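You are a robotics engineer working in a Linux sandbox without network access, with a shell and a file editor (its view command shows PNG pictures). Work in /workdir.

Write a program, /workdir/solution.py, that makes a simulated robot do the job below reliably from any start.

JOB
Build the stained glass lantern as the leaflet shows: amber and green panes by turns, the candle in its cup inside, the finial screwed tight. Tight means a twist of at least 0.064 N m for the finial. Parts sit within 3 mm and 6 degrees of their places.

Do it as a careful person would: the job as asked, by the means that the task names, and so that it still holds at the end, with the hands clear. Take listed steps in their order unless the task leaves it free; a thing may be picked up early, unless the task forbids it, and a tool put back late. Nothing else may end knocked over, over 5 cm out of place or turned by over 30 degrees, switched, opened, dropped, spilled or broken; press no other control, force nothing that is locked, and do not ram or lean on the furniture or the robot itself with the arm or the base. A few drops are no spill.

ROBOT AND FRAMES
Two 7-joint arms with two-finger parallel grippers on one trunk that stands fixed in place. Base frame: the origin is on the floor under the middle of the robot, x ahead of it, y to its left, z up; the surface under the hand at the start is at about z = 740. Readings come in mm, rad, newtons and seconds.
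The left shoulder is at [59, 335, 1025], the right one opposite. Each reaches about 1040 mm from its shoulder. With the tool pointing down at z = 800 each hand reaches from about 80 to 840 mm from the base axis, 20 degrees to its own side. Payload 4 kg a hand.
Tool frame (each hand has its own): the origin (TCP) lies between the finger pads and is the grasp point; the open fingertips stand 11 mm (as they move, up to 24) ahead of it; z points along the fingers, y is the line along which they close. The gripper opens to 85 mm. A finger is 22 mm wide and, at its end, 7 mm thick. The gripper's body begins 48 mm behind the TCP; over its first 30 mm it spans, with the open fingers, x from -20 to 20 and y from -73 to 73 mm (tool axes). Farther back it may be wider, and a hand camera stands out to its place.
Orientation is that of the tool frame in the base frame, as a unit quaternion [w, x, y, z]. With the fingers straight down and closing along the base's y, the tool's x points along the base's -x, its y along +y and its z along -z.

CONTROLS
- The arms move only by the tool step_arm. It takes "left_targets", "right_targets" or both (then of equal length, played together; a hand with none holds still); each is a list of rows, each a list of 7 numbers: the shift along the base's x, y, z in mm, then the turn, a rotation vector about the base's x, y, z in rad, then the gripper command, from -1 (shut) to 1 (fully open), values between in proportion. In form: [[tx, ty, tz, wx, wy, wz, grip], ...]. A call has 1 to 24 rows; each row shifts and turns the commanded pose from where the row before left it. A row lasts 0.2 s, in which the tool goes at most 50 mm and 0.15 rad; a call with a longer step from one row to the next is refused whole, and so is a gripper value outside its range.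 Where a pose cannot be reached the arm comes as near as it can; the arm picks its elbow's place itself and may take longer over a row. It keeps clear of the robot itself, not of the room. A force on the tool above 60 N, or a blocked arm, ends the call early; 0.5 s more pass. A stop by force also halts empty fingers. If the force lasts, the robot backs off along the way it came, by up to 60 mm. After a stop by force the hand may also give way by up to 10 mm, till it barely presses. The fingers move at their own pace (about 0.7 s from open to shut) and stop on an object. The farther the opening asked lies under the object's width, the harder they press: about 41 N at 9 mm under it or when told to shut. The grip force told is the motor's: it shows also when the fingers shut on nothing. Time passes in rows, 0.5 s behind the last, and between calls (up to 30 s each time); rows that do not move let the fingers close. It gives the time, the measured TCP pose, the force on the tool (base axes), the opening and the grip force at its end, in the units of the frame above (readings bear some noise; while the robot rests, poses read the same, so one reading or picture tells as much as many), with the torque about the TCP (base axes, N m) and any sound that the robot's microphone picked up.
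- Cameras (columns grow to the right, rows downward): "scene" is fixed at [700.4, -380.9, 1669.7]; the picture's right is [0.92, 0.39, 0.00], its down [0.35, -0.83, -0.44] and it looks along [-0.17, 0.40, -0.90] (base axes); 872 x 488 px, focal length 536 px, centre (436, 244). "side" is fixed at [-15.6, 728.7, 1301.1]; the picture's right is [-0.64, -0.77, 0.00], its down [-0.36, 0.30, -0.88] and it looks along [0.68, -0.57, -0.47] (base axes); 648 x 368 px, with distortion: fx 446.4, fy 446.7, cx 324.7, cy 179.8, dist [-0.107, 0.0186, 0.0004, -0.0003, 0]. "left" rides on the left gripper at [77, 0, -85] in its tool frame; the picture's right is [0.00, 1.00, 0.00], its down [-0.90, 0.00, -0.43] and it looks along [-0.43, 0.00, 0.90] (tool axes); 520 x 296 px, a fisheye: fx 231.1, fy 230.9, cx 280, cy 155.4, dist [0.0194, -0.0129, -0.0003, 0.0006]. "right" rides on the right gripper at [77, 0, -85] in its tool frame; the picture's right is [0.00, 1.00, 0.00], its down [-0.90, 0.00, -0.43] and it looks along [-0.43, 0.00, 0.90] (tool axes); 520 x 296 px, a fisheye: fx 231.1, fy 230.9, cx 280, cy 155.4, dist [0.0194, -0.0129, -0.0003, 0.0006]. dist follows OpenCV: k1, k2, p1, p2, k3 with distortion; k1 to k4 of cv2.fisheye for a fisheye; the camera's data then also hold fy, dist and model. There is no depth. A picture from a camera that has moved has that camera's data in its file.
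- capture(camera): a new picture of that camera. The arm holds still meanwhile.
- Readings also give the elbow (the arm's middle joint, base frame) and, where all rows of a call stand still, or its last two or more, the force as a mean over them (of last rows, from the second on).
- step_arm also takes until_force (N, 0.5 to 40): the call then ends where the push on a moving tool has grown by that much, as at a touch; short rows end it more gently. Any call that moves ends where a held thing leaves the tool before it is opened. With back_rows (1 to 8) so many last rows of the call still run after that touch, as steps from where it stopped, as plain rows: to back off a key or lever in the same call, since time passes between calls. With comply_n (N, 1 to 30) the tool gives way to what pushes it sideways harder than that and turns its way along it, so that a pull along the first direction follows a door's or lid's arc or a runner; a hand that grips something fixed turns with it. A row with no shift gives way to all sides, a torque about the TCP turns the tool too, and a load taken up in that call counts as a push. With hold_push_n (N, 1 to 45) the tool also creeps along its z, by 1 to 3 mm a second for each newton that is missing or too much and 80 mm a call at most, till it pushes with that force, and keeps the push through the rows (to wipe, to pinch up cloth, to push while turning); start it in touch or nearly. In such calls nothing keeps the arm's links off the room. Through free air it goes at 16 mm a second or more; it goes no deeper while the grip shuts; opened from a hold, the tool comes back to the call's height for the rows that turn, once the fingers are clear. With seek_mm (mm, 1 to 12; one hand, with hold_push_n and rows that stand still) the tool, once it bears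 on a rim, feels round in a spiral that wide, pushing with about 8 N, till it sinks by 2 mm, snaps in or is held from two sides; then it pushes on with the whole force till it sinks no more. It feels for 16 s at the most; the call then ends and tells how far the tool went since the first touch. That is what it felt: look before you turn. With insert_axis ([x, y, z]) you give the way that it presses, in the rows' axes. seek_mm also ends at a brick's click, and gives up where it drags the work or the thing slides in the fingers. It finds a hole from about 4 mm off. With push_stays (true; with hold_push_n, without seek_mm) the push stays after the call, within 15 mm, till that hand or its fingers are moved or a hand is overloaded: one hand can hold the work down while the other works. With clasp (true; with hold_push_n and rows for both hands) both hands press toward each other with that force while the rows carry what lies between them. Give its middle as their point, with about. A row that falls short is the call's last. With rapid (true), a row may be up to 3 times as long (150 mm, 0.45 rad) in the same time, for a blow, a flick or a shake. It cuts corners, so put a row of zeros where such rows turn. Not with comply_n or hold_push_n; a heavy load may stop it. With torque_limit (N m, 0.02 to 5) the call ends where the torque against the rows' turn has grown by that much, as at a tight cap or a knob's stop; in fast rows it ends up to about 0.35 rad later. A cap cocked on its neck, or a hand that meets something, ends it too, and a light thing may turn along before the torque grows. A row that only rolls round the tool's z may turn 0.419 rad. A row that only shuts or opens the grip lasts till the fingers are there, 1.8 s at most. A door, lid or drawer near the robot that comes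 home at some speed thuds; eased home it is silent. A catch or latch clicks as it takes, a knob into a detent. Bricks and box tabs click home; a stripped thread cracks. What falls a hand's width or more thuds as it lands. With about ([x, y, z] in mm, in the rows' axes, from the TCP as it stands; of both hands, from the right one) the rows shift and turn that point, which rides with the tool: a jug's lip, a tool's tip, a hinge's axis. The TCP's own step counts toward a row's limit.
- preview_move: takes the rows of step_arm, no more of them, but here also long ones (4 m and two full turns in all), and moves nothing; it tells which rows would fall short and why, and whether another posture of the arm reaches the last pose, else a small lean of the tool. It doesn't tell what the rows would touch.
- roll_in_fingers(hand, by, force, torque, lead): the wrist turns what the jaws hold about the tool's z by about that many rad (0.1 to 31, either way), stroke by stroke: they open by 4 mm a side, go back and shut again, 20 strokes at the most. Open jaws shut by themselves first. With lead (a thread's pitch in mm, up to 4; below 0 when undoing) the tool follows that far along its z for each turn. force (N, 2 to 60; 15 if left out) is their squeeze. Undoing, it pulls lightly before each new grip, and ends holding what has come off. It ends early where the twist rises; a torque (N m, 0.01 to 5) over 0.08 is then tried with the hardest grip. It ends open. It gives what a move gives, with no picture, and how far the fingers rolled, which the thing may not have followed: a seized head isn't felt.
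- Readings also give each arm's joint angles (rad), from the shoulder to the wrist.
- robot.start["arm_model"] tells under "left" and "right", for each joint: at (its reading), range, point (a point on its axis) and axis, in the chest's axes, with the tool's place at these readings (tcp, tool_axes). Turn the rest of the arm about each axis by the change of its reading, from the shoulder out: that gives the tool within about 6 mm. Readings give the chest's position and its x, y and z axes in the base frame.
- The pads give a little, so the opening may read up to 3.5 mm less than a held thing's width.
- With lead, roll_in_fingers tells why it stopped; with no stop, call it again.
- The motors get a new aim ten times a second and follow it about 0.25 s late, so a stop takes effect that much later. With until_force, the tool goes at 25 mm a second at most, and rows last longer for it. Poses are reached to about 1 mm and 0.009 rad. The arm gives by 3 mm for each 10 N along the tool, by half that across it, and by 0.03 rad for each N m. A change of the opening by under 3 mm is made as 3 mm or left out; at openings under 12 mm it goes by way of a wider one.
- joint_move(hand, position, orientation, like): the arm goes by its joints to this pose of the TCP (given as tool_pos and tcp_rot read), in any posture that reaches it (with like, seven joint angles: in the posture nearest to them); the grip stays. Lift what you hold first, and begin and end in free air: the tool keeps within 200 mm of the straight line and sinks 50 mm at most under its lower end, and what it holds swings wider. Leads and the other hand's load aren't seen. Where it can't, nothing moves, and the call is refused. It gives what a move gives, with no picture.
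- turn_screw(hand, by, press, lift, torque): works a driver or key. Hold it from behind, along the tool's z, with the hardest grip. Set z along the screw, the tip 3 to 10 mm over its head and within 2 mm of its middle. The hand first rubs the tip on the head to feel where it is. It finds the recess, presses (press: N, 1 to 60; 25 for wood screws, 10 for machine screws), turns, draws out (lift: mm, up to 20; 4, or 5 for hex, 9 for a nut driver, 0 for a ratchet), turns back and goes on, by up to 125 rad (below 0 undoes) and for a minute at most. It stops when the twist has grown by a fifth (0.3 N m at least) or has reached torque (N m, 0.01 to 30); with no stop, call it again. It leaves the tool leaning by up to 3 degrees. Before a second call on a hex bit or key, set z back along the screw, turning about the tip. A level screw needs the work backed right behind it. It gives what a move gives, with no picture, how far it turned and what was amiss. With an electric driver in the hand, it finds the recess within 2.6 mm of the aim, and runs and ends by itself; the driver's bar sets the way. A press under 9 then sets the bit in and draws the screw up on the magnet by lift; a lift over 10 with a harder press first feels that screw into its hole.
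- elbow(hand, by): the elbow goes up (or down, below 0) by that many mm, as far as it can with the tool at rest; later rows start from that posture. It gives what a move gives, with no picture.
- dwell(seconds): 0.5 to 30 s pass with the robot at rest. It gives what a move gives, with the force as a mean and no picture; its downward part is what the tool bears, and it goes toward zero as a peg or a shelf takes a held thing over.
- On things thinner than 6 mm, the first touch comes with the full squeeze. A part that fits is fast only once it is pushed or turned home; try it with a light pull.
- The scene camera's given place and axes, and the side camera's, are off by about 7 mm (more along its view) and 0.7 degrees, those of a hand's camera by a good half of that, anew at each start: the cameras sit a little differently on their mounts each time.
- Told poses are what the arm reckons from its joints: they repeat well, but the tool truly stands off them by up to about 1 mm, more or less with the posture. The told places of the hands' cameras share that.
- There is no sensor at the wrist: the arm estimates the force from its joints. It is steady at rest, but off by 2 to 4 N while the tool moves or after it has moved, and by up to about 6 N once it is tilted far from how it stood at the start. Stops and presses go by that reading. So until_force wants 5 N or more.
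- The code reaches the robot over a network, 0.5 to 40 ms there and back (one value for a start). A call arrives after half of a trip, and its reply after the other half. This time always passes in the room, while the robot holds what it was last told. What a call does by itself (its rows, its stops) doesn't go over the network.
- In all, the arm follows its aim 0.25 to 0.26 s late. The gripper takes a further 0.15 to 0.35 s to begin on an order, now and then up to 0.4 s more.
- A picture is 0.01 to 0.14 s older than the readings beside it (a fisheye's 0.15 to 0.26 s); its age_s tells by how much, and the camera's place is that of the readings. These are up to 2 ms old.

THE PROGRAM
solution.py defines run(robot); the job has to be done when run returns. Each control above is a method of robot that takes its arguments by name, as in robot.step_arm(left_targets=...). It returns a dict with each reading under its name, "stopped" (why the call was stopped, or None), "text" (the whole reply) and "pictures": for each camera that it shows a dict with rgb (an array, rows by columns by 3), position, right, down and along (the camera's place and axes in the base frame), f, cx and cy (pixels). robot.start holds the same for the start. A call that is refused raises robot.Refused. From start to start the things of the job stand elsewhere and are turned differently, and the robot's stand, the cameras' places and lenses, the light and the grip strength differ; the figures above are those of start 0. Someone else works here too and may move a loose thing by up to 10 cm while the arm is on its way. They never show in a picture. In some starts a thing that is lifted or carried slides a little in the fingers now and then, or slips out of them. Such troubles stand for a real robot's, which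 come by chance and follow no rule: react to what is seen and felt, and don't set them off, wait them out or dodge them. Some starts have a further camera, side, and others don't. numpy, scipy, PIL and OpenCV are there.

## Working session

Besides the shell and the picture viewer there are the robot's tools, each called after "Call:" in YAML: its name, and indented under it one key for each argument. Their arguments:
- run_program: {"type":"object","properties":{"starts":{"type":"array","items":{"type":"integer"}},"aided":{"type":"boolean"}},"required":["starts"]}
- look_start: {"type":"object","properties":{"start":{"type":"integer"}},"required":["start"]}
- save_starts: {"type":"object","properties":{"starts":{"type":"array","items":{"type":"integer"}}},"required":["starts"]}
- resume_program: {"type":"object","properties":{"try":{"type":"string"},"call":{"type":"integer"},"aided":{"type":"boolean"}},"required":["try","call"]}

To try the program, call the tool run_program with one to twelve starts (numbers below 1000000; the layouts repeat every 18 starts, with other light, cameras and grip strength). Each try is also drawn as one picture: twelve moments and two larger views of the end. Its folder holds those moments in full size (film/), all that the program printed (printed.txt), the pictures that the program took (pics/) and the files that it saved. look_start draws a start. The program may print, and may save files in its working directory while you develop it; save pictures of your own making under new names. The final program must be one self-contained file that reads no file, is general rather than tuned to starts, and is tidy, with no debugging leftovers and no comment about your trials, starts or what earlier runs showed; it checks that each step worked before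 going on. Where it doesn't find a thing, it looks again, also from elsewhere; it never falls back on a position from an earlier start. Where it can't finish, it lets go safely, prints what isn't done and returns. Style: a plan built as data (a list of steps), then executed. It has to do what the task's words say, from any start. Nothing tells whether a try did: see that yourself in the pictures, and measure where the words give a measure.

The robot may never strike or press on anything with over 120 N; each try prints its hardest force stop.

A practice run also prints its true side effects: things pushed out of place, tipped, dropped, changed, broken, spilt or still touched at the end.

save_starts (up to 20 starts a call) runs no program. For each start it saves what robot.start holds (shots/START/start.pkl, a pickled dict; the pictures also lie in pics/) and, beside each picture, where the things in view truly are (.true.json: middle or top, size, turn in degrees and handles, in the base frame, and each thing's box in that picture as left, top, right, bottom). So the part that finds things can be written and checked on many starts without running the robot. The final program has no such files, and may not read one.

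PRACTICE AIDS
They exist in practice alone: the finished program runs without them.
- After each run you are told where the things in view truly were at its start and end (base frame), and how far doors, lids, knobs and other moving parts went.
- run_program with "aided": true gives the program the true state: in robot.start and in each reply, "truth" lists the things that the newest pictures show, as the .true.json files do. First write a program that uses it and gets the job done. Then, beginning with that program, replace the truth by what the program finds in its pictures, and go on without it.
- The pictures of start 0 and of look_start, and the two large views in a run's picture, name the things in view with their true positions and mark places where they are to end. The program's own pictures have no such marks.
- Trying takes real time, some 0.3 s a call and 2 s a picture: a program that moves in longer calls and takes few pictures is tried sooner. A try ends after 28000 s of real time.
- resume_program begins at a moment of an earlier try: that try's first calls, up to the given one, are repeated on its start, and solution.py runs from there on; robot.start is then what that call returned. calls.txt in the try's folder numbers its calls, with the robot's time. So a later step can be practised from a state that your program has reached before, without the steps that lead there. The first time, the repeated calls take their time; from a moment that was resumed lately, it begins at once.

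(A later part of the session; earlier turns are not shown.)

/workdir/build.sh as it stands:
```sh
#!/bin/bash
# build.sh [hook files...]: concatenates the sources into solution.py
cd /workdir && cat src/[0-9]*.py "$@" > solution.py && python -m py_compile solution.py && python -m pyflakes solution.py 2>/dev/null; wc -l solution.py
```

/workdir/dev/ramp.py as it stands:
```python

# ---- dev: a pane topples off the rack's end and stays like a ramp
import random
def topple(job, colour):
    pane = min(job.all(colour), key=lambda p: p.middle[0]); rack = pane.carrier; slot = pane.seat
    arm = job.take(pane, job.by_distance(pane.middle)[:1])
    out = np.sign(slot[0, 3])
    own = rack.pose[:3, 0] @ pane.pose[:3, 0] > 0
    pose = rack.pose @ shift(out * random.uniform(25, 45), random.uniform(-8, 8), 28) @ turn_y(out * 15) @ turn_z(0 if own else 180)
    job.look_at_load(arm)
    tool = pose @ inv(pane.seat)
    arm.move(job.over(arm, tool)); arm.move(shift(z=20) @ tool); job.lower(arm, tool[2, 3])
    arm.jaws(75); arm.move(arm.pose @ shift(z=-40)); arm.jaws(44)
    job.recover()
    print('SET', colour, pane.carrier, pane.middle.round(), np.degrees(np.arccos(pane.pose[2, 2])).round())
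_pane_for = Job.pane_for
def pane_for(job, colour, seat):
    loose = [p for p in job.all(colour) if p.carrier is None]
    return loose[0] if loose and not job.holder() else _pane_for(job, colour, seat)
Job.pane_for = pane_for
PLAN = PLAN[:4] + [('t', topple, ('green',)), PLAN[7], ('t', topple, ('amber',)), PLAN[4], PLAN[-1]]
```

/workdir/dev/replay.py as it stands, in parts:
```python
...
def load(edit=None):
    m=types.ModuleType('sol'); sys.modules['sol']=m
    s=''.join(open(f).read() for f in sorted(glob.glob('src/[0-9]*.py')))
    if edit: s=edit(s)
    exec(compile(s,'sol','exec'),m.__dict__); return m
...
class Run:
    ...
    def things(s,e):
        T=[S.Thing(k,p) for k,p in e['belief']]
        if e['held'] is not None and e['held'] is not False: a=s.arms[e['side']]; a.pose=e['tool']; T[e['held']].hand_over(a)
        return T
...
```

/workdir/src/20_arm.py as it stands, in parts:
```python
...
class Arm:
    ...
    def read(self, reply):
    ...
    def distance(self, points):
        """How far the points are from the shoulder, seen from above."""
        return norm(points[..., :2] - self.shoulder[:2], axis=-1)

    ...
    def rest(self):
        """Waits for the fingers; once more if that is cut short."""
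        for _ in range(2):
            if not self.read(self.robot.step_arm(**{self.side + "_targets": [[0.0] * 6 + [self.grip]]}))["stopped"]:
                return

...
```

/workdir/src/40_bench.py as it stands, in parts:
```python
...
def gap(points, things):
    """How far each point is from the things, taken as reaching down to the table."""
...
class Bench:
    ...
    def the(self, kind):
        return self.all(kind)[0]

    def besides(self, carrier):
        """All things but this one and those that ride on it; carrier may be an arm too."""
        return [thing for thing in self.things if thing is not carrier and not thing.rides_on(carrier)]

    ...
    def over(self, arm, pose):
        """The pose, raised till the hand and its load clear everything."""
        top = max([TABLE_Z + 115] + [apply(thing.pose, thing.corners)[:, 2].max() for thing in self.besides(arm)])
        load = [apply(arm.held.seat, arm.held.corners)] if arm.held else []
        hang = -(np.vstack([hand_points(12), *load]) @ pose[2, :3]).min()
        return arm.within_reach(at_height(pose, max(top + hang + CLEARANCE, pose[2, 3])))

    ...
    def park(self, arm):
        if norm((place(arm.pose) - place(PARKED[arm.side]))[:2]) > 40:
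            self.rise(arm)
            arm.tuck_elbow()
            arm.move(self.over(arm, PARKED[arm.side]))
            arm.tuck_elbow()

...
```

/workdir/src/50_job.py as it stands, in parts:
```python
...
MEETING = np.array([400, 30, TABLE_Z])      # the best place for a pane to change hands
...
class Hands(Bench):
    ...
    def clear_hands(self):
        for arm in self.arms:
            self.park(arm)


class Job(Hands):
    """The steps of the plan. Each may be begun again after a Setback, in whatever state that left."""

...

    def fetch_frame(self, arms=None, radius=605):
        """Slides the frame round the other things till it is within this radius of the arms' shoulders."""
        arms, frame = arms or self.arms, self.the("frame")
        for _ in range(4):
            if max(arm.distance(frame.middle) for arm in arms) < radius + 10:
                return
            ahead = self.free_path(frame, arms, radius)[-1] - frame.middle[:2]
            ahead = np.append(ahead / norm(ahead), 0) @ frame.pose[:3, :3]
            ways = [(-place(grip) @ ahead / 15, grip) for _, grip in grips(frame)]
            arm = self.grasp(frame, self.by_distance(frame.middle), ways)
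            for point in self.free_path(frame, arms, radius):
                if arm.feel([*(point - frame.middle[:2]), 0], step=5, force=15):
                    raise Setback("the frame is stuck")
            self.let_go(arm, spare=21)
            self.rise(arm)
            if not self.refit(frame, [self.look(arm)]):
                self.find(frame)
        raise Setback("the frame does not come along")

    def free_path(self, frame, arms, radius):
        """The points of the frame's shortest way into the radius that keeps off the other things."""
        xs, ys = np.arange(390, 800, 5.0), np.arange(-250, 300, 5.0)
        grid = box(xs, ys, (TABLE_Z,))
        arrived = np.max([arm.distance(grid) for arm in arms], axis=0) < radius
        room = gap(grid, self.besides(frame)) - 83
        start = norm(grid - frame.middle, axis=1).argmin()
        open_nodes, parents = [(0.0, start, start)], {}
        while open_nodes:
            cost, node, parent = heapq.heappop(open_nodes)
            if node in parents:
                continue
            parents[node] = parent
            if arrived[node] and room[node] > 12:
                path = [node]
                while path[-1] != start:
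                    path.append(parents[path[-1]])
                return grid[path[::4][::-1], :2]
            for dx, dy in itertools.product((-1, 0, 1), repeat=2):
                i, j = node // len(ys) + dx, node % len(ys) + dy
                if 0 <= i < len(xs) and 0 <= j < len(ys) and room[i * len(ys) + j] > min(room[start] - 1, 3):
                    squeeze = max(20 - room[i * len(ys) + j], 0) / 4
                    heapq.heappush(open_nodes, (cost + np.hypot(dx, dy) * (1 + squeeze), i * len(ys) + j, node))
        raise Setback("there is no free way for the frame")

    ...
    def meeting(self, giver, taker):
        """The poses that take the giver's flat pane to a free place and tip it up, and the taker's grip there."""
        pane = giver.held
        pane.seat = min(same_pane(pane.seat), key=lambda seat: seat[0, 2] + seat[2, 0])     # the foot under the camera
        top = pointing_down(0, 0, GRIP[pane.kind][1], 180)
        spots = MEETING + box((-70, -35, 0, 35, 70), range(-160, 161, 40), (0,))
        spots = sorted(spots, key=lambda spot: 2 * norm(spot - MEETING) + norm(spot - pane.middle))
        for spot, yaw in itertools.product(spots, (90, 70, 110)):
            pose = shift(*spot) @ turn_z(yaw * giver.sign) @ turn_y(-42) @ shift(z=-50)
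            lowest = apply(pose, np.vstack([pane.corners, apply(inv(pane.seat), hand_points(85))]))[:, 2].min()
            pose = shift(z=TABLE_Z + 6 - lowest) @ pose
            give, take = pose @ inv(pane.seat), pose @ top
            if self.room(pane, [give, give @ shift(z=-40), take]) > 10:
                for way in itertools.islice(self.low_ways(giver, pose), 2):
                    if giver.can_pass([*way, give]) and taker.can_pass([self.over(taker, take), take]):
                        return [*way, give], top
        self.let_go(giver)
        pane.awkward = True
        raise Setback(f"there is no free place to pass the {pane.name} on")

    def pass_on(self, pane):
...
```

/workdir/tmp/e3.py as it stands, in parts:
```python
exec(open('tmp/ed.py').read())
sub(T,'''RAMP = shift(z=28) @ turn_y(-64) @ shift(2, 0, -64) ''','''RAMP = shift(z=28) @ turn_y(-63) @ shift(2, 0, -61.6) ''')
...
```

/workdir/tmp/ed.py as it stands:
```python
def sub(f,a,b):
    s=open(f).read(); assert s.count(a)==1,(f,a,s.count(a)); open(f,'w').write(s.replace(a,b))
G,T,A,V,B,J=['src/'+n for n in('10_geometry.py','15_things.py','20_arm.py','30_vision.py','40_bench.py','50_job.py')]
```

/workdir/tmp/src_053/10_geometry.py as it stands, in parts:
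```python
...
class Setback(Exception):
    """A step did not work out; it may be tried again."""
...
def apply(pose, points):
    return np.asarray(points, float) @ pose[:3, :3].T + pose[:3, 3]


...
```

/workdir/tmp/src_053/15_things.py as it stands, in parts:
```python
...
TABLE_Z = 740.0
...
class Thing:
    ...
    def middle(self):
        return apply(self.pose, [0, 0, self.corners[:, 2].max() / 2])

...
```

```bash
cd /workdir && python - <<'E'
import json,glob
for s in range(1008,1026):
    T={}
    for f in glob.glob(f'shots/{s}/pics/*.true.json'):
        d=json.load(open(f)); d=d if isinstance(d,list) else d.get('things',d)
        for t in d: T[(t['name'],tuple(round(c) for c in t.get('centre',t.get('middle'))[:2]))]=1
    print(s%18,' '.join(f"{n.split()[-1]}{p}" for n,p in sorted(T) if n.split()[-1] in('frame','rack','roof','finial')))
E
grep -h "leant on\|arm on something" runs/*/printed.txt runs/*/notes.txt 2>/dev/null | cut -c1-100 | awk '{$2="";$3="";print}' | sort | uniq -c | sort -rn | head -5; grep -l "leant on\|on something outside" runs/*/notes.txt | xargs -I{} sh -c 'echo {} $(tail -1 {})'
```

```text
0 finial(725, -253) frame(646, 88) roof(519, 448) rack(604, -223) rack(634, 268)
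1 finial(449, -264) frame(596, 1) roof(693, 503) rack(548, 308) rack(586, -163)
2 finial(639, -335) frame(574, -26) roof(620, 385) rack(564, 171) rack(651, -219)
3 finial(596, -449) frame(669, 61) roof(625, 485) rack(553, 268) rack(687, -251)
4 finial(341, -203) frame(604, 61) roof(629, 555) rack(522, -106) rack(650, 362)
5 finial(567, -397) frame(411, 4) roof(537, 416) rack(603, 134) rack(624, -237)
6 finial(383, -220) frame(628, 48) roof(625, 384) rack(624, 231) rack(651, -206)
7 finial(663, -76) frame(692, 116) roof(594, 573) rack(541, -117) rack(599, 361)
8 finial(538, -284) frame(681, 66) roof(480, 515) rack(567, -147) rack(704, 291)
9 finial(630, -354) frame(631, 52) roof(610, 511) rack(646, 319) rack(653, -208)
10 finial(407, -166) frame(602, 46) roof(524, 396) rack(606, 209) rack(656, -263)
11 finial(635, -278) frame(696, -11) roof(746, 490) rack(682, -182) rack(718, 280)
12 finial(636, -305) frame(614, 42) roof(725, 532) rack(503, -198) rack(567, 321)
13 finial(628, -222) frame(619, 18) roof(475, 405) rack(468, -170) rack(665, 204)
14 finial(618, -276) frame(623, 101) roof(472, 570) rack(498, -134) rack(632, 306)
15 finial(728, -248) frame(725, 27) roof(729, 369) rack(544, -229) rack(665, 230)
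16 finial(525, -265) frame(619, 67) roof(441, 499) rack(496, 264) rack(658, -112)
17 finial(563, -240) frame(644, 65) roof(538, 446) rack(584, 250) rack(601, -125)
      2 >>   rest<recover ['the right upper arm leant on something, up to 16 N']
      2 >>   move<settle<pinch<pass_on ['the right upper arm leant on something, up to 47 N'
      2 >>   move<rise<recover ['the right upper arm leant on something, up to 39 N']
      1 [52]   0 | the right hand did not get to its goal (stopped in row 8 (right hand): the arm wa
      1 [48]   1 | the right hand did not get to its goal (stopped in row 3 (right hand): the a
runs/021_start60/notes.txt == recover t 346.3
runs/055_start3058/notes.txt WORST elbow [-544.1, 277, 'move<rise<recover']
```

```bash
cd /workdir && for s in 3064 3066 3067; do tail -2 runs/057_start$s/calls.txt | cut -c1-140; done; python - <<'E'
exec(open('tmp/ed.py').read())
sub(J,'''    def fetch_frame(self, arms=None, radius=605):
        """Slides the frame round the other things till it is within this radius of the arms' shoulders."""
        arms, frame = arms or self.arms, self.the("frame")
        for _ in range(4):
            if max(arm.distance(frame.middle) for arm in arms) < radius + 10:
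                return
            ahead = self.free_path(frame, arms, radius)[-1] - frame.middle[:2]
''','''    def fetch_frame(self, arms=None, radius=605, least_x=0):
        """Slides the frame round the other things till it is within this radius of the arms' shoulders,
        and at least this far ahead."""
        arms, frame = arms or self.arms, self.the("frame")

        def outside(points):
            return np.max([least_x - points[..., 0], *(arm.distance(points) - radius for arm in arms)], axis=0)

        for _ in range(4):
            if outside(frame.middle) < 10:
                return
            ahead = self.free_path(frame, outside)[-1] - frame.middle[:2]
''')
sub(J,"for point in self.free_path(frame, arms, radius):","for point in self.free_path(frame, outside):")
sub(J,'''    def free_path(self, frame, arms, radius):
        """The points of the frame's shortest way into the radius that keeps off the other things."""
''','''    def free_path(self, frame, outside):
        """The points of the frame's shortest way into an area that keeps off the other things.
        outside tells how far points lie outside that area."""
''')
sub(J,'''        arrived = np.max([arm.distance(grid) for arm in arms], axis=0) < radius
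        room = gap(grid, self.besides(frame)) - 83
''','''        arrived, room = outside(grid) < 0, gap(grid, self.besides(frame)) - 83
''')
sub(J,'''        pane.awkward = True
        raise Setback(f"there is no free place to pass''','''        pane.awkward = True
        self.fetch_frame(least_x=MEETING[0] + 125)
        raise Setback(f"there is no free place to pass''')
sub(B,'''        top = max([TABLE_Z + 115] + [apply(thing.pose, thing.corners)[:, 2].max() for thing in self.besides(arm)])
''','''        resting = [thing for thing in self.besides(arm) if thing.carrier not in self.arms]
        top = max([TABLE_Z + 115] + [apply(thing.pose, thing.corners)[:, 2].max() for thing in resting])
''')
sub(J,'''            self.park(arm)


class Job''','''            self.park(arm)
            arm.rest()


class Job''')
E
cat > dev/ramp3.py <<'E'

PLAN = [PLAN[0], PLAN[3], PLAN[4], PLAN[5], PLAN[6], PLAN[7], PLAN[-1]]
E
./build.sh dev/hook.py dev/ramp.py dev/ramp3.py
```

```text
491 613.5 s capture
492 616.7 s step_arm
431 519.1 s capture
432 523.2 s step_arm
532 689.3 s step_arm
533 691.5 s step_arm
1819 solution.py
```

Call:
run_program:
  starts: [3065,3083]
  aided: true

```text
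start 3065: the program ran to its end; ended at 931 s after 676 calls; force stops 0; side effects: none; picture: runs/058_start3065/film.png
truly, at the start (base frame, mm): lantern frame middle [411.0, 4.0, 797.0], turned -166.0 degrees; candle cup middle [464.0, 163.0, 752.0], turned 86.0 degrees; lantern candle middle [572.0, -86.0, 761.0], turned -128.0 degrees; amber pane middle [567.0, 163.0, 798.0], turned -129.0 degrees; amber pane middle [604.0, 133.0, 798.0], turned -129.0 degrees; amber pane middle [641.0, 103.0, 798.0], turned -129.0 degrees; green pane middle [579.0, -225.0, 798.0], turned -105.0 degrees; green pane middle [625.0, -237.0, 798.0], turned -105.0 degrees; green pane middle [672.0, -250.0, 798.0], turned -105.0 degrees; lantern roof middle [537.0, 416.0, 778.0], turned -158.0 degrees; finial middle [567.0, -397.0, 752.0], turned -1.0 degrees; pane rack middle [603.0, 134.0, 754.0], turned -129.0 degrees; lantern leaflet middle [825.0, -36.0, 873.0], turned -93.0 degrees; pane rack middle [624.0, -237.0, 754.0], turned -105.0 degrees
truly, at the end (base frame, mm): lantern frame middle [411.0, 4.0, 797.0], turned -166.0 degrees; candle cup middle [464.0, 163.0, 752.0], turned 86.0 degrees; lantern candle middle [572.0, -86.0, 761.0], turned -128.0 degrees; amber pane middle [567.0, 163.0, 798.0], turned -129.0 degrees; amber pane middle [604.0, 133.0, 798.0], turned -129.0 degrees; amber pane middle [641.0, 103.0, 798.0], turned -129.0 degrees; green pane middle [447.0, -174.0, 742.0], turned -105.0 degrees; green pane middle [625.0, -237.0, 798.0], turned -105.0 degrees; green pane middle [672.0, -250.0, 798.0], turned -105.0 degrees; lantern roof middle [537.0, 416.0, 778.0], turned -158.0 degrees; finial middle [567.0, -397.0, 752.0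], turned -1.0 degrees; pane rack middle [624.0, -237.0, 754.0], turned -105.0 degrees
SET green None [ 526. -210.  758.] 71.0
[17] fit_pane green 1 | there is no free way for the frame
[24] fit_pane green 1 | there is no free way for the frame
[31] fit_pane green 1 | there is no free way for the frame
[42] fit_pane green 1 | there is no free way for the frame
[49] fit_pane green 1 | there is no free way for the frame
[56] fit_pane green 1 | there is no free way for the frame
[63] fit_pane green 1 | there is no free way for the frame
[74] fit_pane green 1 | there is no free way for the frame
[81] fit_pane green 1 | there is no free way for the frame
[88] fit_pane green 1 | there is no free way for the frame
[95] fit_pane green 1 | there is no free way for the frame
[106] fit_pane green 1 | there is no free way for the frame
Not done: slide green pane 1 into the frame; t; slide amber pane 1 into the frame; take the hands away

start 3083: the program ran to its end; ended at 921 s after 691 calls; force stops 0; side effects: none; picture: runs/058_start3083/film.png
truly, at the start (base frame, mm): lantern frame middle [411.0, 4.0, 797.0], turned -166.0 degrees; candle cup middle [464.0, 163.0, 752.0], turned 86.0 degrees; lantern candle middle [572.0, -86.0, 761.0], turned -128.0 degrees; amber pane middle [567.0, 163.0, 798.0], turned -129.0 degrees; amber pane middle [604.0, 133.0, 798.0], turned -129.0 degrees; amber pane middle [641.0, 103.0, 798.0], turned -129.0 degrees; green pane middle [579.0, -225.0, 798.0], turned -105.0 degrees; green pane middle [625.0, -237.0, 798.0], turned -105.0 degrees; green pane middle [672.0, -250.0, 798.0], turned -105.0 degrees; lantern roof middle [537.0, 416.0, 778.0], turned -158.0 degrees; finial middle [567.0, -397.0, 752.0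], turned -1.0 degrees; pane rack middle [603.0, 134.0, 754.0], turned -129.0 degrees; pane rack middle [624.0, -237.0, 754.0], turned -105.0 degrees
truly, at the end (base frame, mm): lantern frame middle [411.0, 4.0, 797.0], turned -166.0 degrees; candle cup middle [464.0, 163.0, 752.0], turned 86.0 degrees; lantern candle middle [572.0, -86.0, 761.0], turned -128.0 degrees; amber pane middle [567.0, 163.0, 798.0], turned -129.0 degrees; amber pane middle [604.0, 133.0, 798.0], turned -129.0 degrees; amber pane middle [641.0, 103.0, 798.0], turned -129.0 degrees; green pane middle [405.0, -172.0, 742.0], turned -97.0 degrees; green pane middle [626.0, -237.0, 798.0], turned -105.0 degrees; green pane middle [672.0, -250.0, 798.0], turned -105.0 degrees; lantern roof middle [537.0, 416.0, 778.0], turned -158.0 degrees; finial middle [567.0, -397.0, 752.0], turned -1.0 degrees; pane rack middle [624.0, -237.0, 754.0], turned -105.0 degrees
SET green None [ 539. -222.  761.] 66.0
[17] fit_pane green 1 | there is no free way for the frame
[24] fit_pane green 1 | there is no free way for the frame
[31] fit_pane green 1 | there is no free way for the frame
[42] fit_pane green 1 | there is no free way for the frame
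[49] fit_pane green 1 | there is no free way for the frame
[56] fit_pane green 1 | there is no free way for the frame
[63] fit_pane green 1 | there is no free way for the frame
[74] fit_pane green 1 | there is no free way for the frame
[81] fit_pane green 1 | there is no free way for the frame
[87] fit_pane green 1 | the fingers missed the green pane
[94] fit_pane green 1 | there is no free way for the frame
[105] fit_pane green 1 | there is no free way for the frame
Not done: slide green pane 1 into the frame; t; slide amber pane 1 into the frame; take the hands away
```

```bash
cd /workdir && ./build.sh dev/hook.py dev/ramp.py
```

```text
1817 solution.py
```

Call:
run_program:
  starts: [3065,3083]
  aided: true

```text
start 3065: the program ran to its end; ended at 722 s after 529 calls; force stops 0; side effects: none; picture: runs/059_start3065/film.png
truly, at the start (base frame, mm): lantern frame middle [411.0, 4.0, 797.0], turned -166.0 degrees; candle cup middle [464.0, 163.0, 752.0], turned 86.0 degrees; lantern candle middle [572.0, -86.0, 761.0], turned -128.0 degrees; amber pane middle [567.0, 163.0, 798.0], turned -129.0 degrees; amber pane middle [604.0, 133.0, 798.0], turned -129.0 degrees; amber pane middle [641.0, 103.0, 798.0], turned -129.0 degrees; green pane middle [579.0, -225.0, 798.0], turned -105.0 degrees; green pane middle [625.0, -237.0, 798.0], turned -105.0 degrees; green pane middle [672.0, -250.0, 798.0], turned -105.0 degrees; lantern roof middle [537.0, 416.0, 778.0], turned -158.0 degrees; finial middle [567.0, -397.0, 752.0], turned -1.0 degrees; pane rack middle [603.0, 134.0, 754.0], turned -129.0 degrees; lantern leaflet middle [825.0, -36.0, 873.0], turned -93.0 degrees; pane rack middle [624.0, -237.0, 754.0], turned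 -105.0 degrees
truly, at the end (base frame, mm): lantern frame middle [529.0, 7.0, 797.0], turned -166.0 degrees; candle cup middle [530.0, 6.0, 786.0], turned -151.0 degrees; lantern candle middle [531.0, 7.0, 799.0], turned 171.0 degrees; amber pane middle [570.0, 44.0, 804.0], turned 134.0 degrees; amber pane middle [620.0, 126.0, 798.0], turned -136.0 degrees; amber pane middle [652.0, 93.0, 798.0], turned -136.0 degrees; green pane middle [515.0, 61.0, 804.0], turned 14.0 degrees; green pane middle [625.0, -237.0, 798.0], turned -105.0 degrees; green pane middle [672.0, -250.0, 798.0], turned -105.0 degrees; lantern roof middle [537.0, 416.0, 778.0], turned -158.0 degrees; finial middle [567.0, -397.0, 752.0], turned -1.0 degrees; pane rack middle [623.0, -237.0, 754.0], turned -105.0 degrees
[21] topple green | something slipped out of the right hand
SET green None [ 532. -209.  758.] 69.0
[35] fit_pane green 1 | there is no free place to pass the green pane on
SET amber None [539. 191. 761.] 69.0
[56] fit_pane amber 0 | the fingers missed the amber pane
[63] fit_pane amber 0 | there is no free place to pass the amber pane on
[70] fit_pane amber 0 | something slipped out of the left hand
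The lantern is built.

start 3083: the program ran to its end; ended at 770 s after 601 calls; force stops 0; side effects: none; picture: runs/059_start3083/film.png
truly, at the start (base frame, mm): lantern frame middle [411.0, 4.0, 797.0], turned -166.0 degrees; candle cup middle [464.0, 163.0, 752.0], turned 86.0 degrees; lantern candle middle [572.0, -86.0, 761.0], turned -128.0 degrees; amber pane middle [567.0, 163.0, 798.0], turned -129.0 degrees; amber pane middle [604.0, 133.0, 798.0], turned -129.0 degrees; amber pane middle [641.0, 103.0, 798.0], turned -129.0 degrees; green pane middle [579.0, -225.0, 798.0], turned -105.0 degrees; green pane middle [625.0, -237.0, 798.0], turned -105.0 degrees; green pane middle [672.0, -250.0, 798.0], turned -105.0 degrees; lantern roof middle [537.0, 416.0, 778.0], turned -158.0 degrees; finial middle [567.0, -397.0, 752.0], turned -1.0 degrees; pane rack middle [603.0, 134.0, 754.0], turned -129.0 degrees; pane rack middle [624.0, -237.0, 754.0], turned -105.0 degrees
truly, at the end (base frame, mm): lantern frame middle [529.0, 32.0, 797.0], turned 164.0 degrees; candle cup middle [530.0, 33.0, 786.0], turned 157.0 degrees; lantern candle middle [530.0, 33.0, 799.0], turned 95.0 degrees; amber pane middle [545.0, 86.0, 804.0], turned -16.0 degrees; amber pane middle [604.0, 133.0, 798.0], turned -129.0 degrees; amber pane middle [641.0, 103.0, 798.0], turned -129.0 degrees; green pane middle [490.0, 73.0, 804.0], turned 44.0 degrees; green pane middle [625.0, -237.0, 798.0], turned -105.0 degrees; green pane middle [672.0, -250.0, 798.0], turned -105.0 degrees; lantern roof middle [537.0, 416.0, 778.0], turned -158.0 degrees; finial middle [567.0, -397.0, 752.0], turned -1.0 degrees; pane rack middle [624.0, -237.0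, 754.0], turned -105.0 degrees
SET green None [ 541. -213.  761.] 65.0
[35] fit_pane green 1 | there is no free place to pass the green pane on
[42] fit_pane green 1 | something slipped out of the left hand
[49] fit_pane green 1 | something slipped out of the left hand
[56] fit_pane green 1 | the left hand did not get to its goal (out of reach)
[56] recover | something slipped out of the right hand
[57] fit_pane green 1 | the green pane slipped out
[64] fit_pane green 1 | something slipped out of the right hand
SET amber None [541. 192. 761.] 69.0
The lantern is built.
```

View /workdir/runs/057_start3066/film.png

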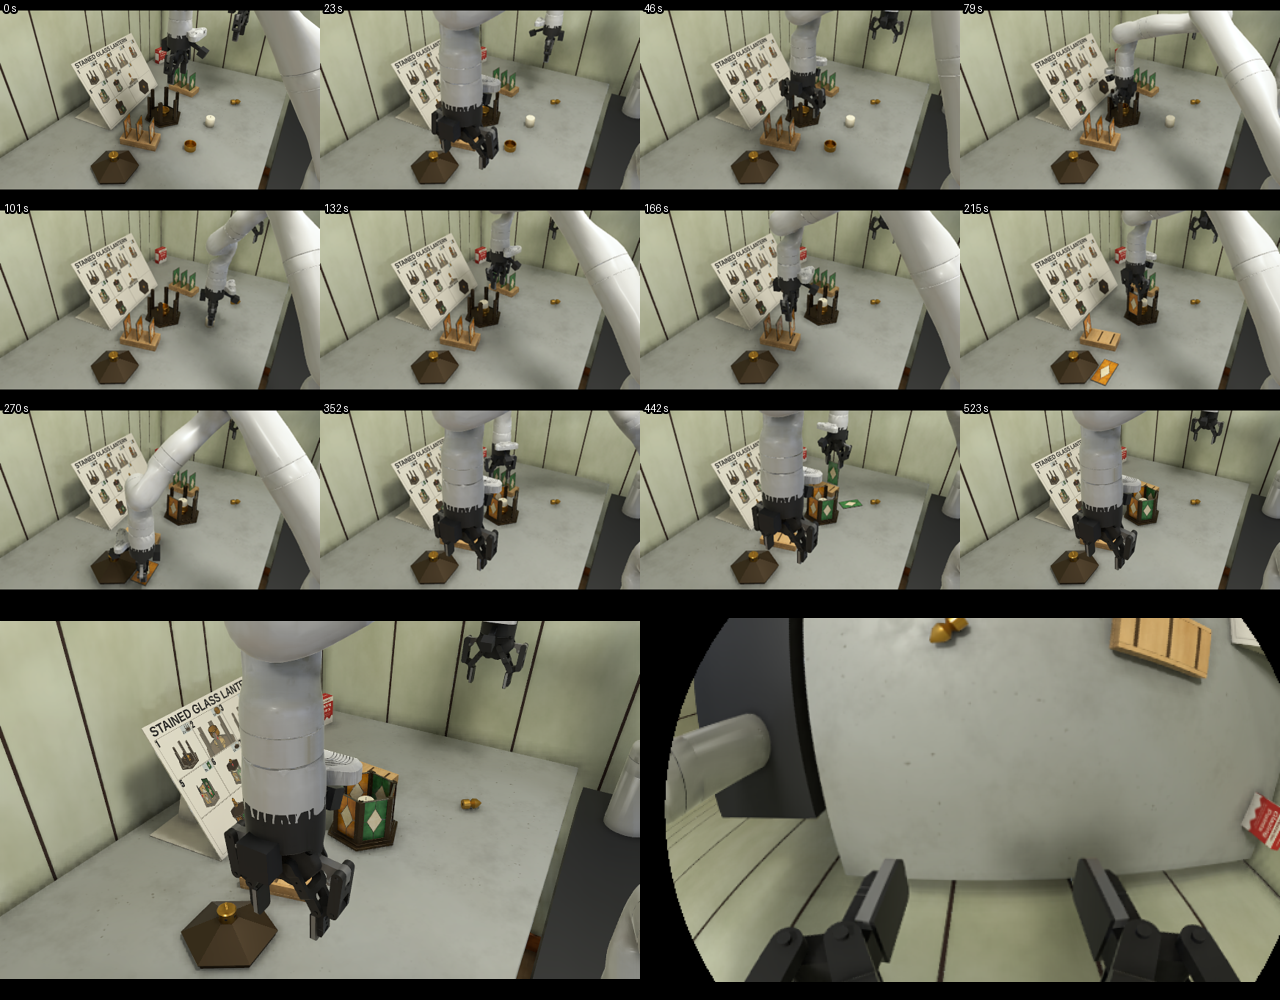

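```bash
cd /workdir && python - <<'E'
exec(open('tmp/ed.py').read())
sub(J,'''            self.park(arm)
            arm.rest()
''','''            self.park(arm)
''')
E
./build.sh && cp -r src tmp/src_060 && awk 'length>120{print FILENAME": "FNR": "length}' solution.py; python - <<'E'
import re,ast,collections
s=open('/workdir/solution.py').read()
t=ast.parse(s)
defs=set()
for n in ast.walk(t):
    if isinstance(n,(ast.FunctionDef,ast.ClassDef)): defs.add(n.name)
    if isinstance(n,ast.Name) and isinstance(n.ctx,ast.Store): defs.add(n.id)
    if isinstance(n,ast.Attribute) and isinstance(n.ctx,ast.Store): defs.add(n.attr)
used=collections.Counter()
for n in ast.walk(t):
    if isinstance(n,ast.Name) and isinstance(n.ctx,ast.Load): used[n.id]+=1
    if isinstance(n,ast.Attribute) and isinstance(n.ctx,ast.Load): used[n.attr]+=1
print([d for d in defs if not used[d]])
print(re.findall(r'.*(?:truth|open\(|pickle|debug|TODO|trial|start \d).*',s))
E
```

```text
1729 solution.py
['_', 'run']
[]
```

Call:
run_program:
  starts: [4000,4001,4002,4003,4004,4005,4006,4007,4008]

```text
start 4000: the program ran to its end; ended at 734 s after 456 calls; force stops 0; side effects: none; picture: runs/060_start4000/film.png
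truly, at the start (base frame, mm): lantern frame middle [604.0, 61.0, 797.0], turned 105.0 degrees; candle cup middle [420.0, 265.0, 752.0], turned -128.0 degrees; lantern candle middle [416.0, 123.0, 761.0], turned -51.0 degrees; amber pane middle [608.0, 382.0, 798.0], turned -116.0 degrees; amber pane middle [651.0, 361.0, 798.0], turned -116.0 degrees; amber pane middle [694.0, 340.0, 798.0], turned -116.0 degrees; green pane middle [477.0, -117.0, 798.0], turned -77.0 degrees; green pane middle [524.0, -106.0, 798.0], turned -77.0 degrees; green pane middle [570.0, -95.0, 798.0], turned -77.0 degrees; lantern roof middle [629.0, 555.0, 778.0], turned -79.0 degrees; finial middle [341.0, -203.0, 752.0], turned 147.0 degrees; pane rack middle [522.0, -107.0, 754.0], turned -77.0 degrees; pane rack middle [650.0, 362.0, 754.0], turned -116.0 degrees; lantern leaflet middle [868.0, 98.0, 873.0], turned -95.0 degrees
truly, at the end (base frame, mm): lantern frame middle [532.0, 54.0, 797.0], turned 116.0 degrees; candle cup middle [532.0, 53.0, 786.0], turned 26.0 degrees; lantern candle middle [532.0, 53.0, 799.0], turned 120.0 degrees; amber pane middle [583.0, 78.0, 804.0], turned -64.0 degrees; amber pane middle [485.0, 84.0, 804.0], turned 56.0 degrees; amber pane middle [529.0, -2.0, 804.0], turned 176.0 degrees; green pane middle [535.0, 109.0, 804.0], turned 176.0 degrees; green pane middle [482.0, 30.0, 804.0], turned -64.0 degrees; green pane middle [579.0, 22.0, 804.0], turned 56.0 degrees; lantern roof middle [533.0, 54.0, 885.0], turned 116.0 degrees; finial middle [533.0, 54.0, 934.0], turned 155.0 degrees; pane rack middle [650.0, 362.0, 754.0], turned -116.0 degrees; pane rack middle [522.0, -108.0, 754.0], turned -76.0 degrees
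The lantern is built.

start 4001: the program ran to its end; ended at 737 s after 445 calls; force stops 0; side effects: none; picture: runs/060_start4001/film.png
truly, at the start (base frame, mm): lantern frame middle [411.0, 4.0, 797.0], turned -166.0 degrees; candle cup middle [464.0, 163.0, 752.0], turned 86.0 degrees; lantern candle middle [572.0, -86.0, 761.0], turned -128.0 degrees; amber pane middle [567.0, 163.0, 798.0], turned -129.0 degrees; amber pane middle [604.0, 133.0, 798.0], turned -129.0 degrees; amber pane middle [641.0, 103.0, 798.0], turned -129.0 degrees; green pane middle [579.0, -225.0, 798.0], turned -105.0 degrees; green pane middle [625.0, -237.0, 798.0], turned -105.0 degrees; green pane middle [672.0, -250.0, 798.0], turned -105.0 degrees; lantern roof middle [537.0, 416.0, 778.0], turned -158.0 degrees; finial middle [567.0, -397.0, 752.0], turned -1.0 degrees; pane rack middle [624.0, -237.0, 754.0], turned -105.0 degrees; pane rack middle [603.0, 134.0, 754.0], turned -129.0 degrees
truly, at the end (base frame, mm): lantern frame middle [411.0, 4.0, 797.0], turned -166.0 degrees; candle cup middle [412.0, 5.0, 786.0], turned -152.0 degrees; lantern candle middle [411.0, 6.0, 799.0], turned 176.0 degrees; amber pane middle [452.0, 43.0, 804.0], turned 133.0 degrees; amber pane middle [358.0, 20.0, 804.0], turned 74.0 degrees; amber pane middle [425.0, -50.0, 804.0], turned -166.0 degrees; green pane middle [398.0, 58.0, 804.0], turned 13.0 degrees; green pane middle [371.0, -35.0, 804.0], turned -46.0 degrees; green pane middle [465.0, -12.0, 804.0], turned -106.0 degrees; lantern roof middle [411.0, 4.0, 885.0], turned 73.0 degrees; finial middle [411.0, 4.0, 934.0], turned -116.0 degrees; pane rack middle [623.0, -237.0, 754.0],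 turned -105.0 degrees
The lantern is built.

start 4002: the program ran to its end; ended at 753 s after 484 calls; force stops 0; side effects: none; picture: runs/060_start4002/film.png
truly, at the start (base frame, mm): lantern frame middle [628.0, 48.0, 797.0], turned -71.0 degrees; candle cup middle [445.0, 167.0, 752.0], turned 46.0 degrees; lantern candle middle [431.0, 0.0, 761.0], turned -62.0 degrees; amber pane middle [579.0, 219.0, 798.0], turned -76.0 degrees; amber pane middle [626.0, 231.0, 798.0], turned -76.0 degrees; amber pane middle [672.0, 243.0, 798.0], turned -76.0 degrees; green pane middle [605.0, -201.0, 798.0], turned -96.0 degrees; green pane middle [653.0, -206.0, 798.0], turned -96.0 degrees; green pane middle [701.0, -211.0, 798.0], turned -96.0 degrees; lantern roof middle [625.0, 384.0, 778.0], turned -88.0 degrees; finial middle [383.0, -220.0, 752.0], turned 38.0 degrees; pane rack middle [624.0, 231.0, 754.0], turned -76.0 degrees; pane rack middle [651.0, -206.0, 754.0], turned -96.0 degrees; lantern leaflet middle [872.0, 38.0, 873.0], turned -86.0 degrees
truly, at the end (base frame, mm): lantern frame middle [567.0, -2.0, 797.0], turned -74.0 degrees; candle cup middle [567.0, -2.0, 786.0], turned -173.0 degrees; lantern candle middle [567.0, -2.0, 799.0], turned 91.0 degrees; amber pane middle [581.0, 52.0, 804.0], turned -14.0 degrees; amber pane middle [513.0, -18.0, 804.0], turned 106.0 degrees; amber pane middle [608.0, -40.0, 804.0], turned 46.0 degrees; green pane middle [527.0, 37.0, 804.0], turned 46.0 degrees; green pane middle [554.0, -56.0, 804.0], turned -14.0 degrees; green pane middle [621.0, 14.0, 804.0], turned -74.0 degrees; lantern roof middle [567.0, -2.0, 885.0], turned 105.0 degrees; finial middle [567.0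, -2.0, 934.0], turned -179.0 degrees; pane rack middle [651.0, -206.0, 754.0], turned -96.0 degrees; pane rack middle [624.0, 231.0, 754.0], turned -76.0 degrees
The lantern is built.

start 4003: the program ran to its end; ended at 778 s after 499 calls; force stops 0; side effects: none; picture: runs/060_start4003/film.png
truly, at the start (base frame, mm): lantern frame middle [692.0, 116.0, 797.0], turned 109.0 degrees; candle cup middle [527.0, 135.0, 752.0], turned -14.0 degrees; lantern candle middle [463.0, 159.0, 761.0], turned -173.0 degrees; amber pane middle [556.0, 345.0, 798.0], turned -69.0 degrees; amber pane middle [601.0, 362.0, 798.0], turned -69.0 degrees; amber pane middle [646.0, 379.0, 798.0], turned -69.0 degrees; green pane middle [495.0, -115.0, 798.0], turned -92.0 degrees; green pane middle [543.0, -117.0, 798.0], turned -92.0 degrees; green pane middle [591.0, -119.0, 798.0], turned -92.0 degrees; lantern roof middle [594.0, 573.0, 778.0], turned 150.0 degrees; finial middle [663.0, -76.0, 752.0], turned -47.0 degrees; pane rack middle [541.0, -117.0, 754.0], turned -92.0 degrees; pane rack middle [599.0, 361.0, 754.0], turned -69.0 degrees
truly, at the end (base frame, mm): lantern frame middle [565.0, 13.0, 797.0], turned 112.0 degrees; candle cup middle [565.0, 14.0, 786.0], turned 106.0 degrees; lantern candle middle [566.0, 14.0, 799.0], turned -19.0 degrees; amber pane middle [572.0, 68.0, 804.0], turned 172.0 degrees; amber pane middle [513.0, -8.0, 804.0], turned -68.0 degrees; amber pane middle [609.0, -21.0, 804.0], turned 52.0 degrees; green pane middle [521.0, 47.0, 804.0], turned 52.0 degrees; green pane middle [557.0, -43.0, 804.0], turned -8.0 degrees; green pane middle [617.0, 33.0, 804.0], turned 112.0 degrees; lantern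 roof middle [565.0, 13.0, 885.0], turned -6.0 degrees; finial middle [565.0, 13.0, 934.0], turned 146.0 degrees; pane rack middle [599.0, 361.0, 754.0], turned -69.0 degrees; pane rack middle [541.0, -117.0, 754.0], turned -92.0 degrees
Setback: the cup was not seen where it was expected
Setback: something slipped out of the left hand
The lantern is built.

start 4004: the program ran to its end; ended at 733 s after 459 calls; force stops 0; side effects: none; picture: runs/060_start4004/film.png
truly, at the start (base frame, mm): lantern frame middle [681.0, 66.0, 797.0], turned 48.0 degrees; candle cup middle [508.0, 175.0, 752.0], turned 123.0 degrees; lantern candle middle [418.0, 62.0, 761.0], turned -80.0 degrees; amber pane middle [658.0, 287.0, 798.0], turned -85.0 degrees; amber pane middle [705.0, 290.0, 798.0], turned -85.0 degrees; amber pane middle [753.0, 294.0, 798.0], turned -85.0 degrees; green pane middle [522.0, -156.0, 798.0], turned -79.0 degrees; green pane middle [569.0, -146.0, 798.0], turned -79.0 degrees; green pane middle [616.0, -137.0, 798.0], turned -79.0 degrees; lantern roof middle [480.0, 515.0, 778.0], turned -176.0 degrees; finial middle [538.0, -284.0, 752.0], turned -61.0 degrees; pane rack middle [567.0, -147.0, 754.0], turned -79.0 degrees; pane rack middle [704.0, 290.0, 754.0], turned -85.0 degrees
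truly, at the end (base frame, mm): lantern frame middle [559.0, 7.0, 797.0], turned 61.0 degrees; candle cup middle [559.0, 7.0, 786.0], turned -75.0 degrees; lantern candle middle [558.0, 6.0, 799.0], turned 94.0 degrees; amber pane middle [608.0, 35.0, 804.0], turned 121.0 degrees; amber pane middle [511.0, 35.0, 804.0], turned -119.0 degrees; amber pane middle [560.0, -49.0, 804.0], turned 1.0 degrees; green pane middle [559.0, 62.0, 804.0], turned -179.0 degrees; green pane middle [511.0, -21.0, 804.0], turned -59.0 degrees; green pane middle [608.0, -21.0, 804.0], turned 61.0 degrees; lantern roof middle [559.0, 7.0, 885.0], turned 62.0 degrees; finial middle [559.0, 7.0, 934.0], turned -134.0 degrees; pane rack middle [567.0, -147.0, 754.0], turned -78.0 degrees; pane rack middle [704.0, 290.0, 754.0], turned -85.0 degrees
Setback: something slipped out of the left hand
Setback: something slipped out of the left hand
Setback: something slipped out of the right hand
The lantern is built.

start 4005: the program ran to its end; ended at 745 s after 473 calls; force stops 0; side effects: none; picture: runs/060_start4005/film.png
truly, at the start (base frame, mm): lantern frame middle [631.0, 52.0, 797.0], turned -115.0 degrees; candle cup middle [398.0, 152.0, 752.0], turned 140.0 degrees; lantern candle middle [436.0, -34.0, 761.0], turned 116.0 degrees; amber pane middle [600.0, 324.0, 798.0], turned -95.0 degrees; amber pane middle [648.0, 319.0, 798.0], turned -95.0 degrees; amber pane middle [696.0, 315.0, 798.0], turned -95.0 degrees; green pane middle [612.0, -187.0, 798.0], turned -117.0 degrees; green pane middle [655.0, -209.0, 798.0], turned -117.0 degrees; green pane middle [698.0, -231.0, 798.0], turned -117.0 degrees; lantern roof middle [610.0, 511.0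, 778.0], turned 154.0 degrees; finial middle [630.0, -354.0, 752.0], turned -10.0 degrees; pane rack middle [653.0, -208.0, 754.0], turned -117.0 degrees; pane rack middle [646.0, 319.0, 754.0], turned -95.0 degrees
truly, at the end (base frame, mm): lantern frame middle [568.0, -6.0, 797.0], turned -121.0 degrees; candle cup middle [567.0, -6.0, 786.0], turned -127.0 degrees; lantern candle middle [566.0, -7.0, 799.0], turned -140.0 degrees; amber pane middle [616.0, 21.0, 804.0], turned 119.0 degrees; amber pane middle [520.0, 21.0, 804.0], turned -121.0 degrees; amber pane middle [567.0, -62.0, 804.0], turned 179.0 degrees; green pane middle [569.0, 50.0, 804.0], turned -1.0 degrees; green pane middle [519.0, -33.0, 804.0], turned 119.0 degrees; green pane middle [615.0, -36.0, 804.0], turned -120.0 degrees; lantern roof middle [568.0, -6.0, 885.0], turned 0.0 degrees; finial middle [568.0, -6.0, 934.0], turned 156.0 degrees; pane rack middle [653.0, -208.0, 754.0], turned -117.0 degrees; pane rack middle [646.0, 319.0, 754.0], turned -95.0 degrees
The lantern is built.

start 4006: the program ran to its end; ended at 880 s after 598 calls; force stops 0; side effects: none; picture: runs/060_start4006/film.png
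truly, at the start (base frame, mm): lantern frame middle [602.0, 46.0, 797.0], turned 95.0 degrees; candle cup middle [454.0, 194.0, 752.0], turned 26.0 degrees; lantern candle middle [443.0, -63.0, 761.0], turned 121.0 degrees; amber pane middle [561.0, 200.0, 798.0], turned -78.0 degrees; amber pane middle [608.0, 210.0, 798.0], turned -78.0 degrees; amber pane middle [655.0, 219.0, 798.0], turned -78.0 degrees; green pane middle [611.0, -250.0, 798.0], turned -105.0 degrees; green pane middle [657.0, -263.0, 798.0], turned -105.0 degrees; green pane middle [704.0, -276.0, 798.0], turned -105.0 degrees; lantern roof middle [524.0, 396.0, 778.0], turned -21.0 degrees; finial middle [407.0, -166.0, 752.0], turned -41.0 degrees; pane rack middle [606.0, 209.0, 754.0], turned -78.0 degrees; pane rack middle [656.0, -263.0, 754.0], turned -105.0 degrees
truly, at the end (base frame, mm): lantern frame middle [566.0, 0.0, 797.0], turned 75.0 degrees; candle cup middle [566.0, 1.0, 786.0], turned 148.0 degrees; lantern candle middle [566.0, 1.0, 799.0], turned -24.0 degrees; amber pane middle [605.0, 40.0, 804.0], turned -45.0 degrees; amber pane middle [511.0, 15.0, 804.0], turned 75.0 degrees; amber pane middle [581.0, -53.0, 804.0], turned 15.0 degrees; green pane middle [550.0, 54.0, 804.0], turned 15.0 degrees; green pane middle [527.0, -40.0, 804.0], turned -45.0 degrees; green pane middle [620.0, -13.0, 804.0], turned 75.0 degrees; lantern roof middle [566.0, 1.0, 885.0], turned -165.0 degrees; finial middle [566.0, 1.0, 934.0], turned 143.0 degrees; pane rack middle [655.0, -263.0, 754.0], turned -105.0 degrees; pane rack middle [606.0, 209.0, 754.0], turned -78.0 degrees
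Setback: something slipped out of the right hand
Setback: something slipped out of the left hand
The lantern is built.

start 4007: the program ran to its end; ended at 842 s after 550 calls; force stops 0; side effects: none; picture: runs/060_start4007/film.png
truly, at the start (base frame, mm): lantern frame middle [696.0, -11.0, 797.0], turned 87.0 degrees; candle cup middle [461.0, -39.0, 752.0], turned -143.0 degrees; lantern candle middle [531.0, -126.0, 761.0], turned -92.0 degrees; amber pane middle [680.0, 307.0, 798.0], turned -125.0 degrees; amber pane middle [719.0, 279.0, 798.0], turned -125.0 degrees; amber pane middle [759.0, 252.0, 798.0], turned -125.0 degrees; green pane middle [636.0, -187.0, 798.0], turned -84.0 degrees; green pane middle [683.0, -182.0, 798.0], turned -84.0 degrees; green pane middle [731.0, -177.0, 798.0], turned -84.0 degrees; lantern roof middle [746.0, 490.0, 778.0], turned 60.0 degrees; finial middle [635.0, -278.0, 752.0], turned -79.0 degrees; pane rack middle [718.0, 280.0, 754.0], turned -125.0 degrees; pane rack middle [682.0, -182.0, 754.0], turned -84.0 degrees
truly, at the end (base frame, mm): lantern frame middle [553.0, -18.0, 797.0], turned 66.0 degrees; candle cup middle [553.0, -17.0, 786.0], turned 80.0 degrees; lantern candle middle [553.0, -17.0, 799.0], turned -19.0 degrees; amber pane middle [598.0, 15.0, 804.0], turned -53.0 degrees; amber pane middle [501.0, 5.0, 804.0], turned 66.0 degrees; amber pane middle [559.0, -73.0, 804.0], turned -174.0 degrees; green pane middle [546.0, 38.0, 804.0], turned -174.0 degrees; green pane middle [508.0, -50.0, 804.0], turned -54.0 degrees; green pane middle [603.0, -40.0, 804.0], turned 66.0 degrees; lantern roof middle [552.0, -17.0, 885.0], turned -113.0 degrees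; finial middle [552.0, -17.0, 934.0], turned 162.0 degrees; pane rack middle [682.0, -182.0, 754.0], turned -84.0 degrees
Setback: the candle was not seen where it was expected
Setback: something slipped out of the left hand
The lantern is built.

start 4008: the program ran to its end; ended at 746 s after 476 calls; force stops 0; side effects: none; picture: runs/060_start4008/film.png
truly, at the start (base frame, mm): lantern frame middle [614.0, 42.0, 797.0], turned -89.0 degrees; candle cup middle [585.0, 212.0, 752.0], turned -161.0 degrees; lantern candle middle [437.0, -53.0, 761.0], turned 178.0 degrees; amber pane middle [521.0, 319.0, 798.0], turned -87.0 degrees; amber pane middle [569.0, 322.0, 798.0], turned -87.0 degrees; amber pane middle [617.0, 325.0, 798.0], turned -87.0 degrees; green pane middle [457.0, -192.0, 798.0], turned -98.0 degrees; green pane middle [504.0, -198.0, 798.0], turned -98.0 degrees; green pane middle [552.0, -205.0, 798.0], turned -98.0 degrees; lantern roof middle [725.0, 533.0, 778.0], turned -83.0 degrees; finial middle [636.0, -305.0, 752.0], turned 97.0 degrees; pane rack middle [503.0, -198.0, 754.0], turned -98.0 degrees; pane rack middle [567.0, 322.0, 754.0], turned -87.0 degrees; lantern leaflet middle [877.0, -35.0, 873.0], turned -94.0 degrees
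truly, at the end (base frame, mm): lantern frame middle [563.0, -7.0, 797.0], turned -94.0 degrees; candle cup middle [562.0, -8.0, 786.0], turned -74.0 degrees; lantern candle middle [563.0, -8.0, 799.0], turned 37.0 degrees; amber pane middle [594.0, 38.0, 804.0], turned 146.0 degrees; amber pane middle [507.0, -4.0, 804.0], turned -94.0 degrees; amber pane middle [587.0, -58.0, 804.0], turned 26.0 degrees; green pane middle [537.0, 43.0, 804.0], turned 26.0 degrees; green pane middle [532.0, -54.0, 804.0], turned -34.0 degrees; green pane middle [619.0, -11.0, 804.0], turned -94.0 degrees; lantern roof middle [562.0, -7.0, 885.0], turned 88.0 degrees; finial middle [562.0, -7.0, 934.0], turned 168.0 degrees; pane rack middle [502.0, -198.0, 754.0], turned -98.0 degrees; pane rack middle [566.0, 322.0, 754.0], turned -87.0 degrees
Setback: something slipped out of the right hand
The lantern is built.
```

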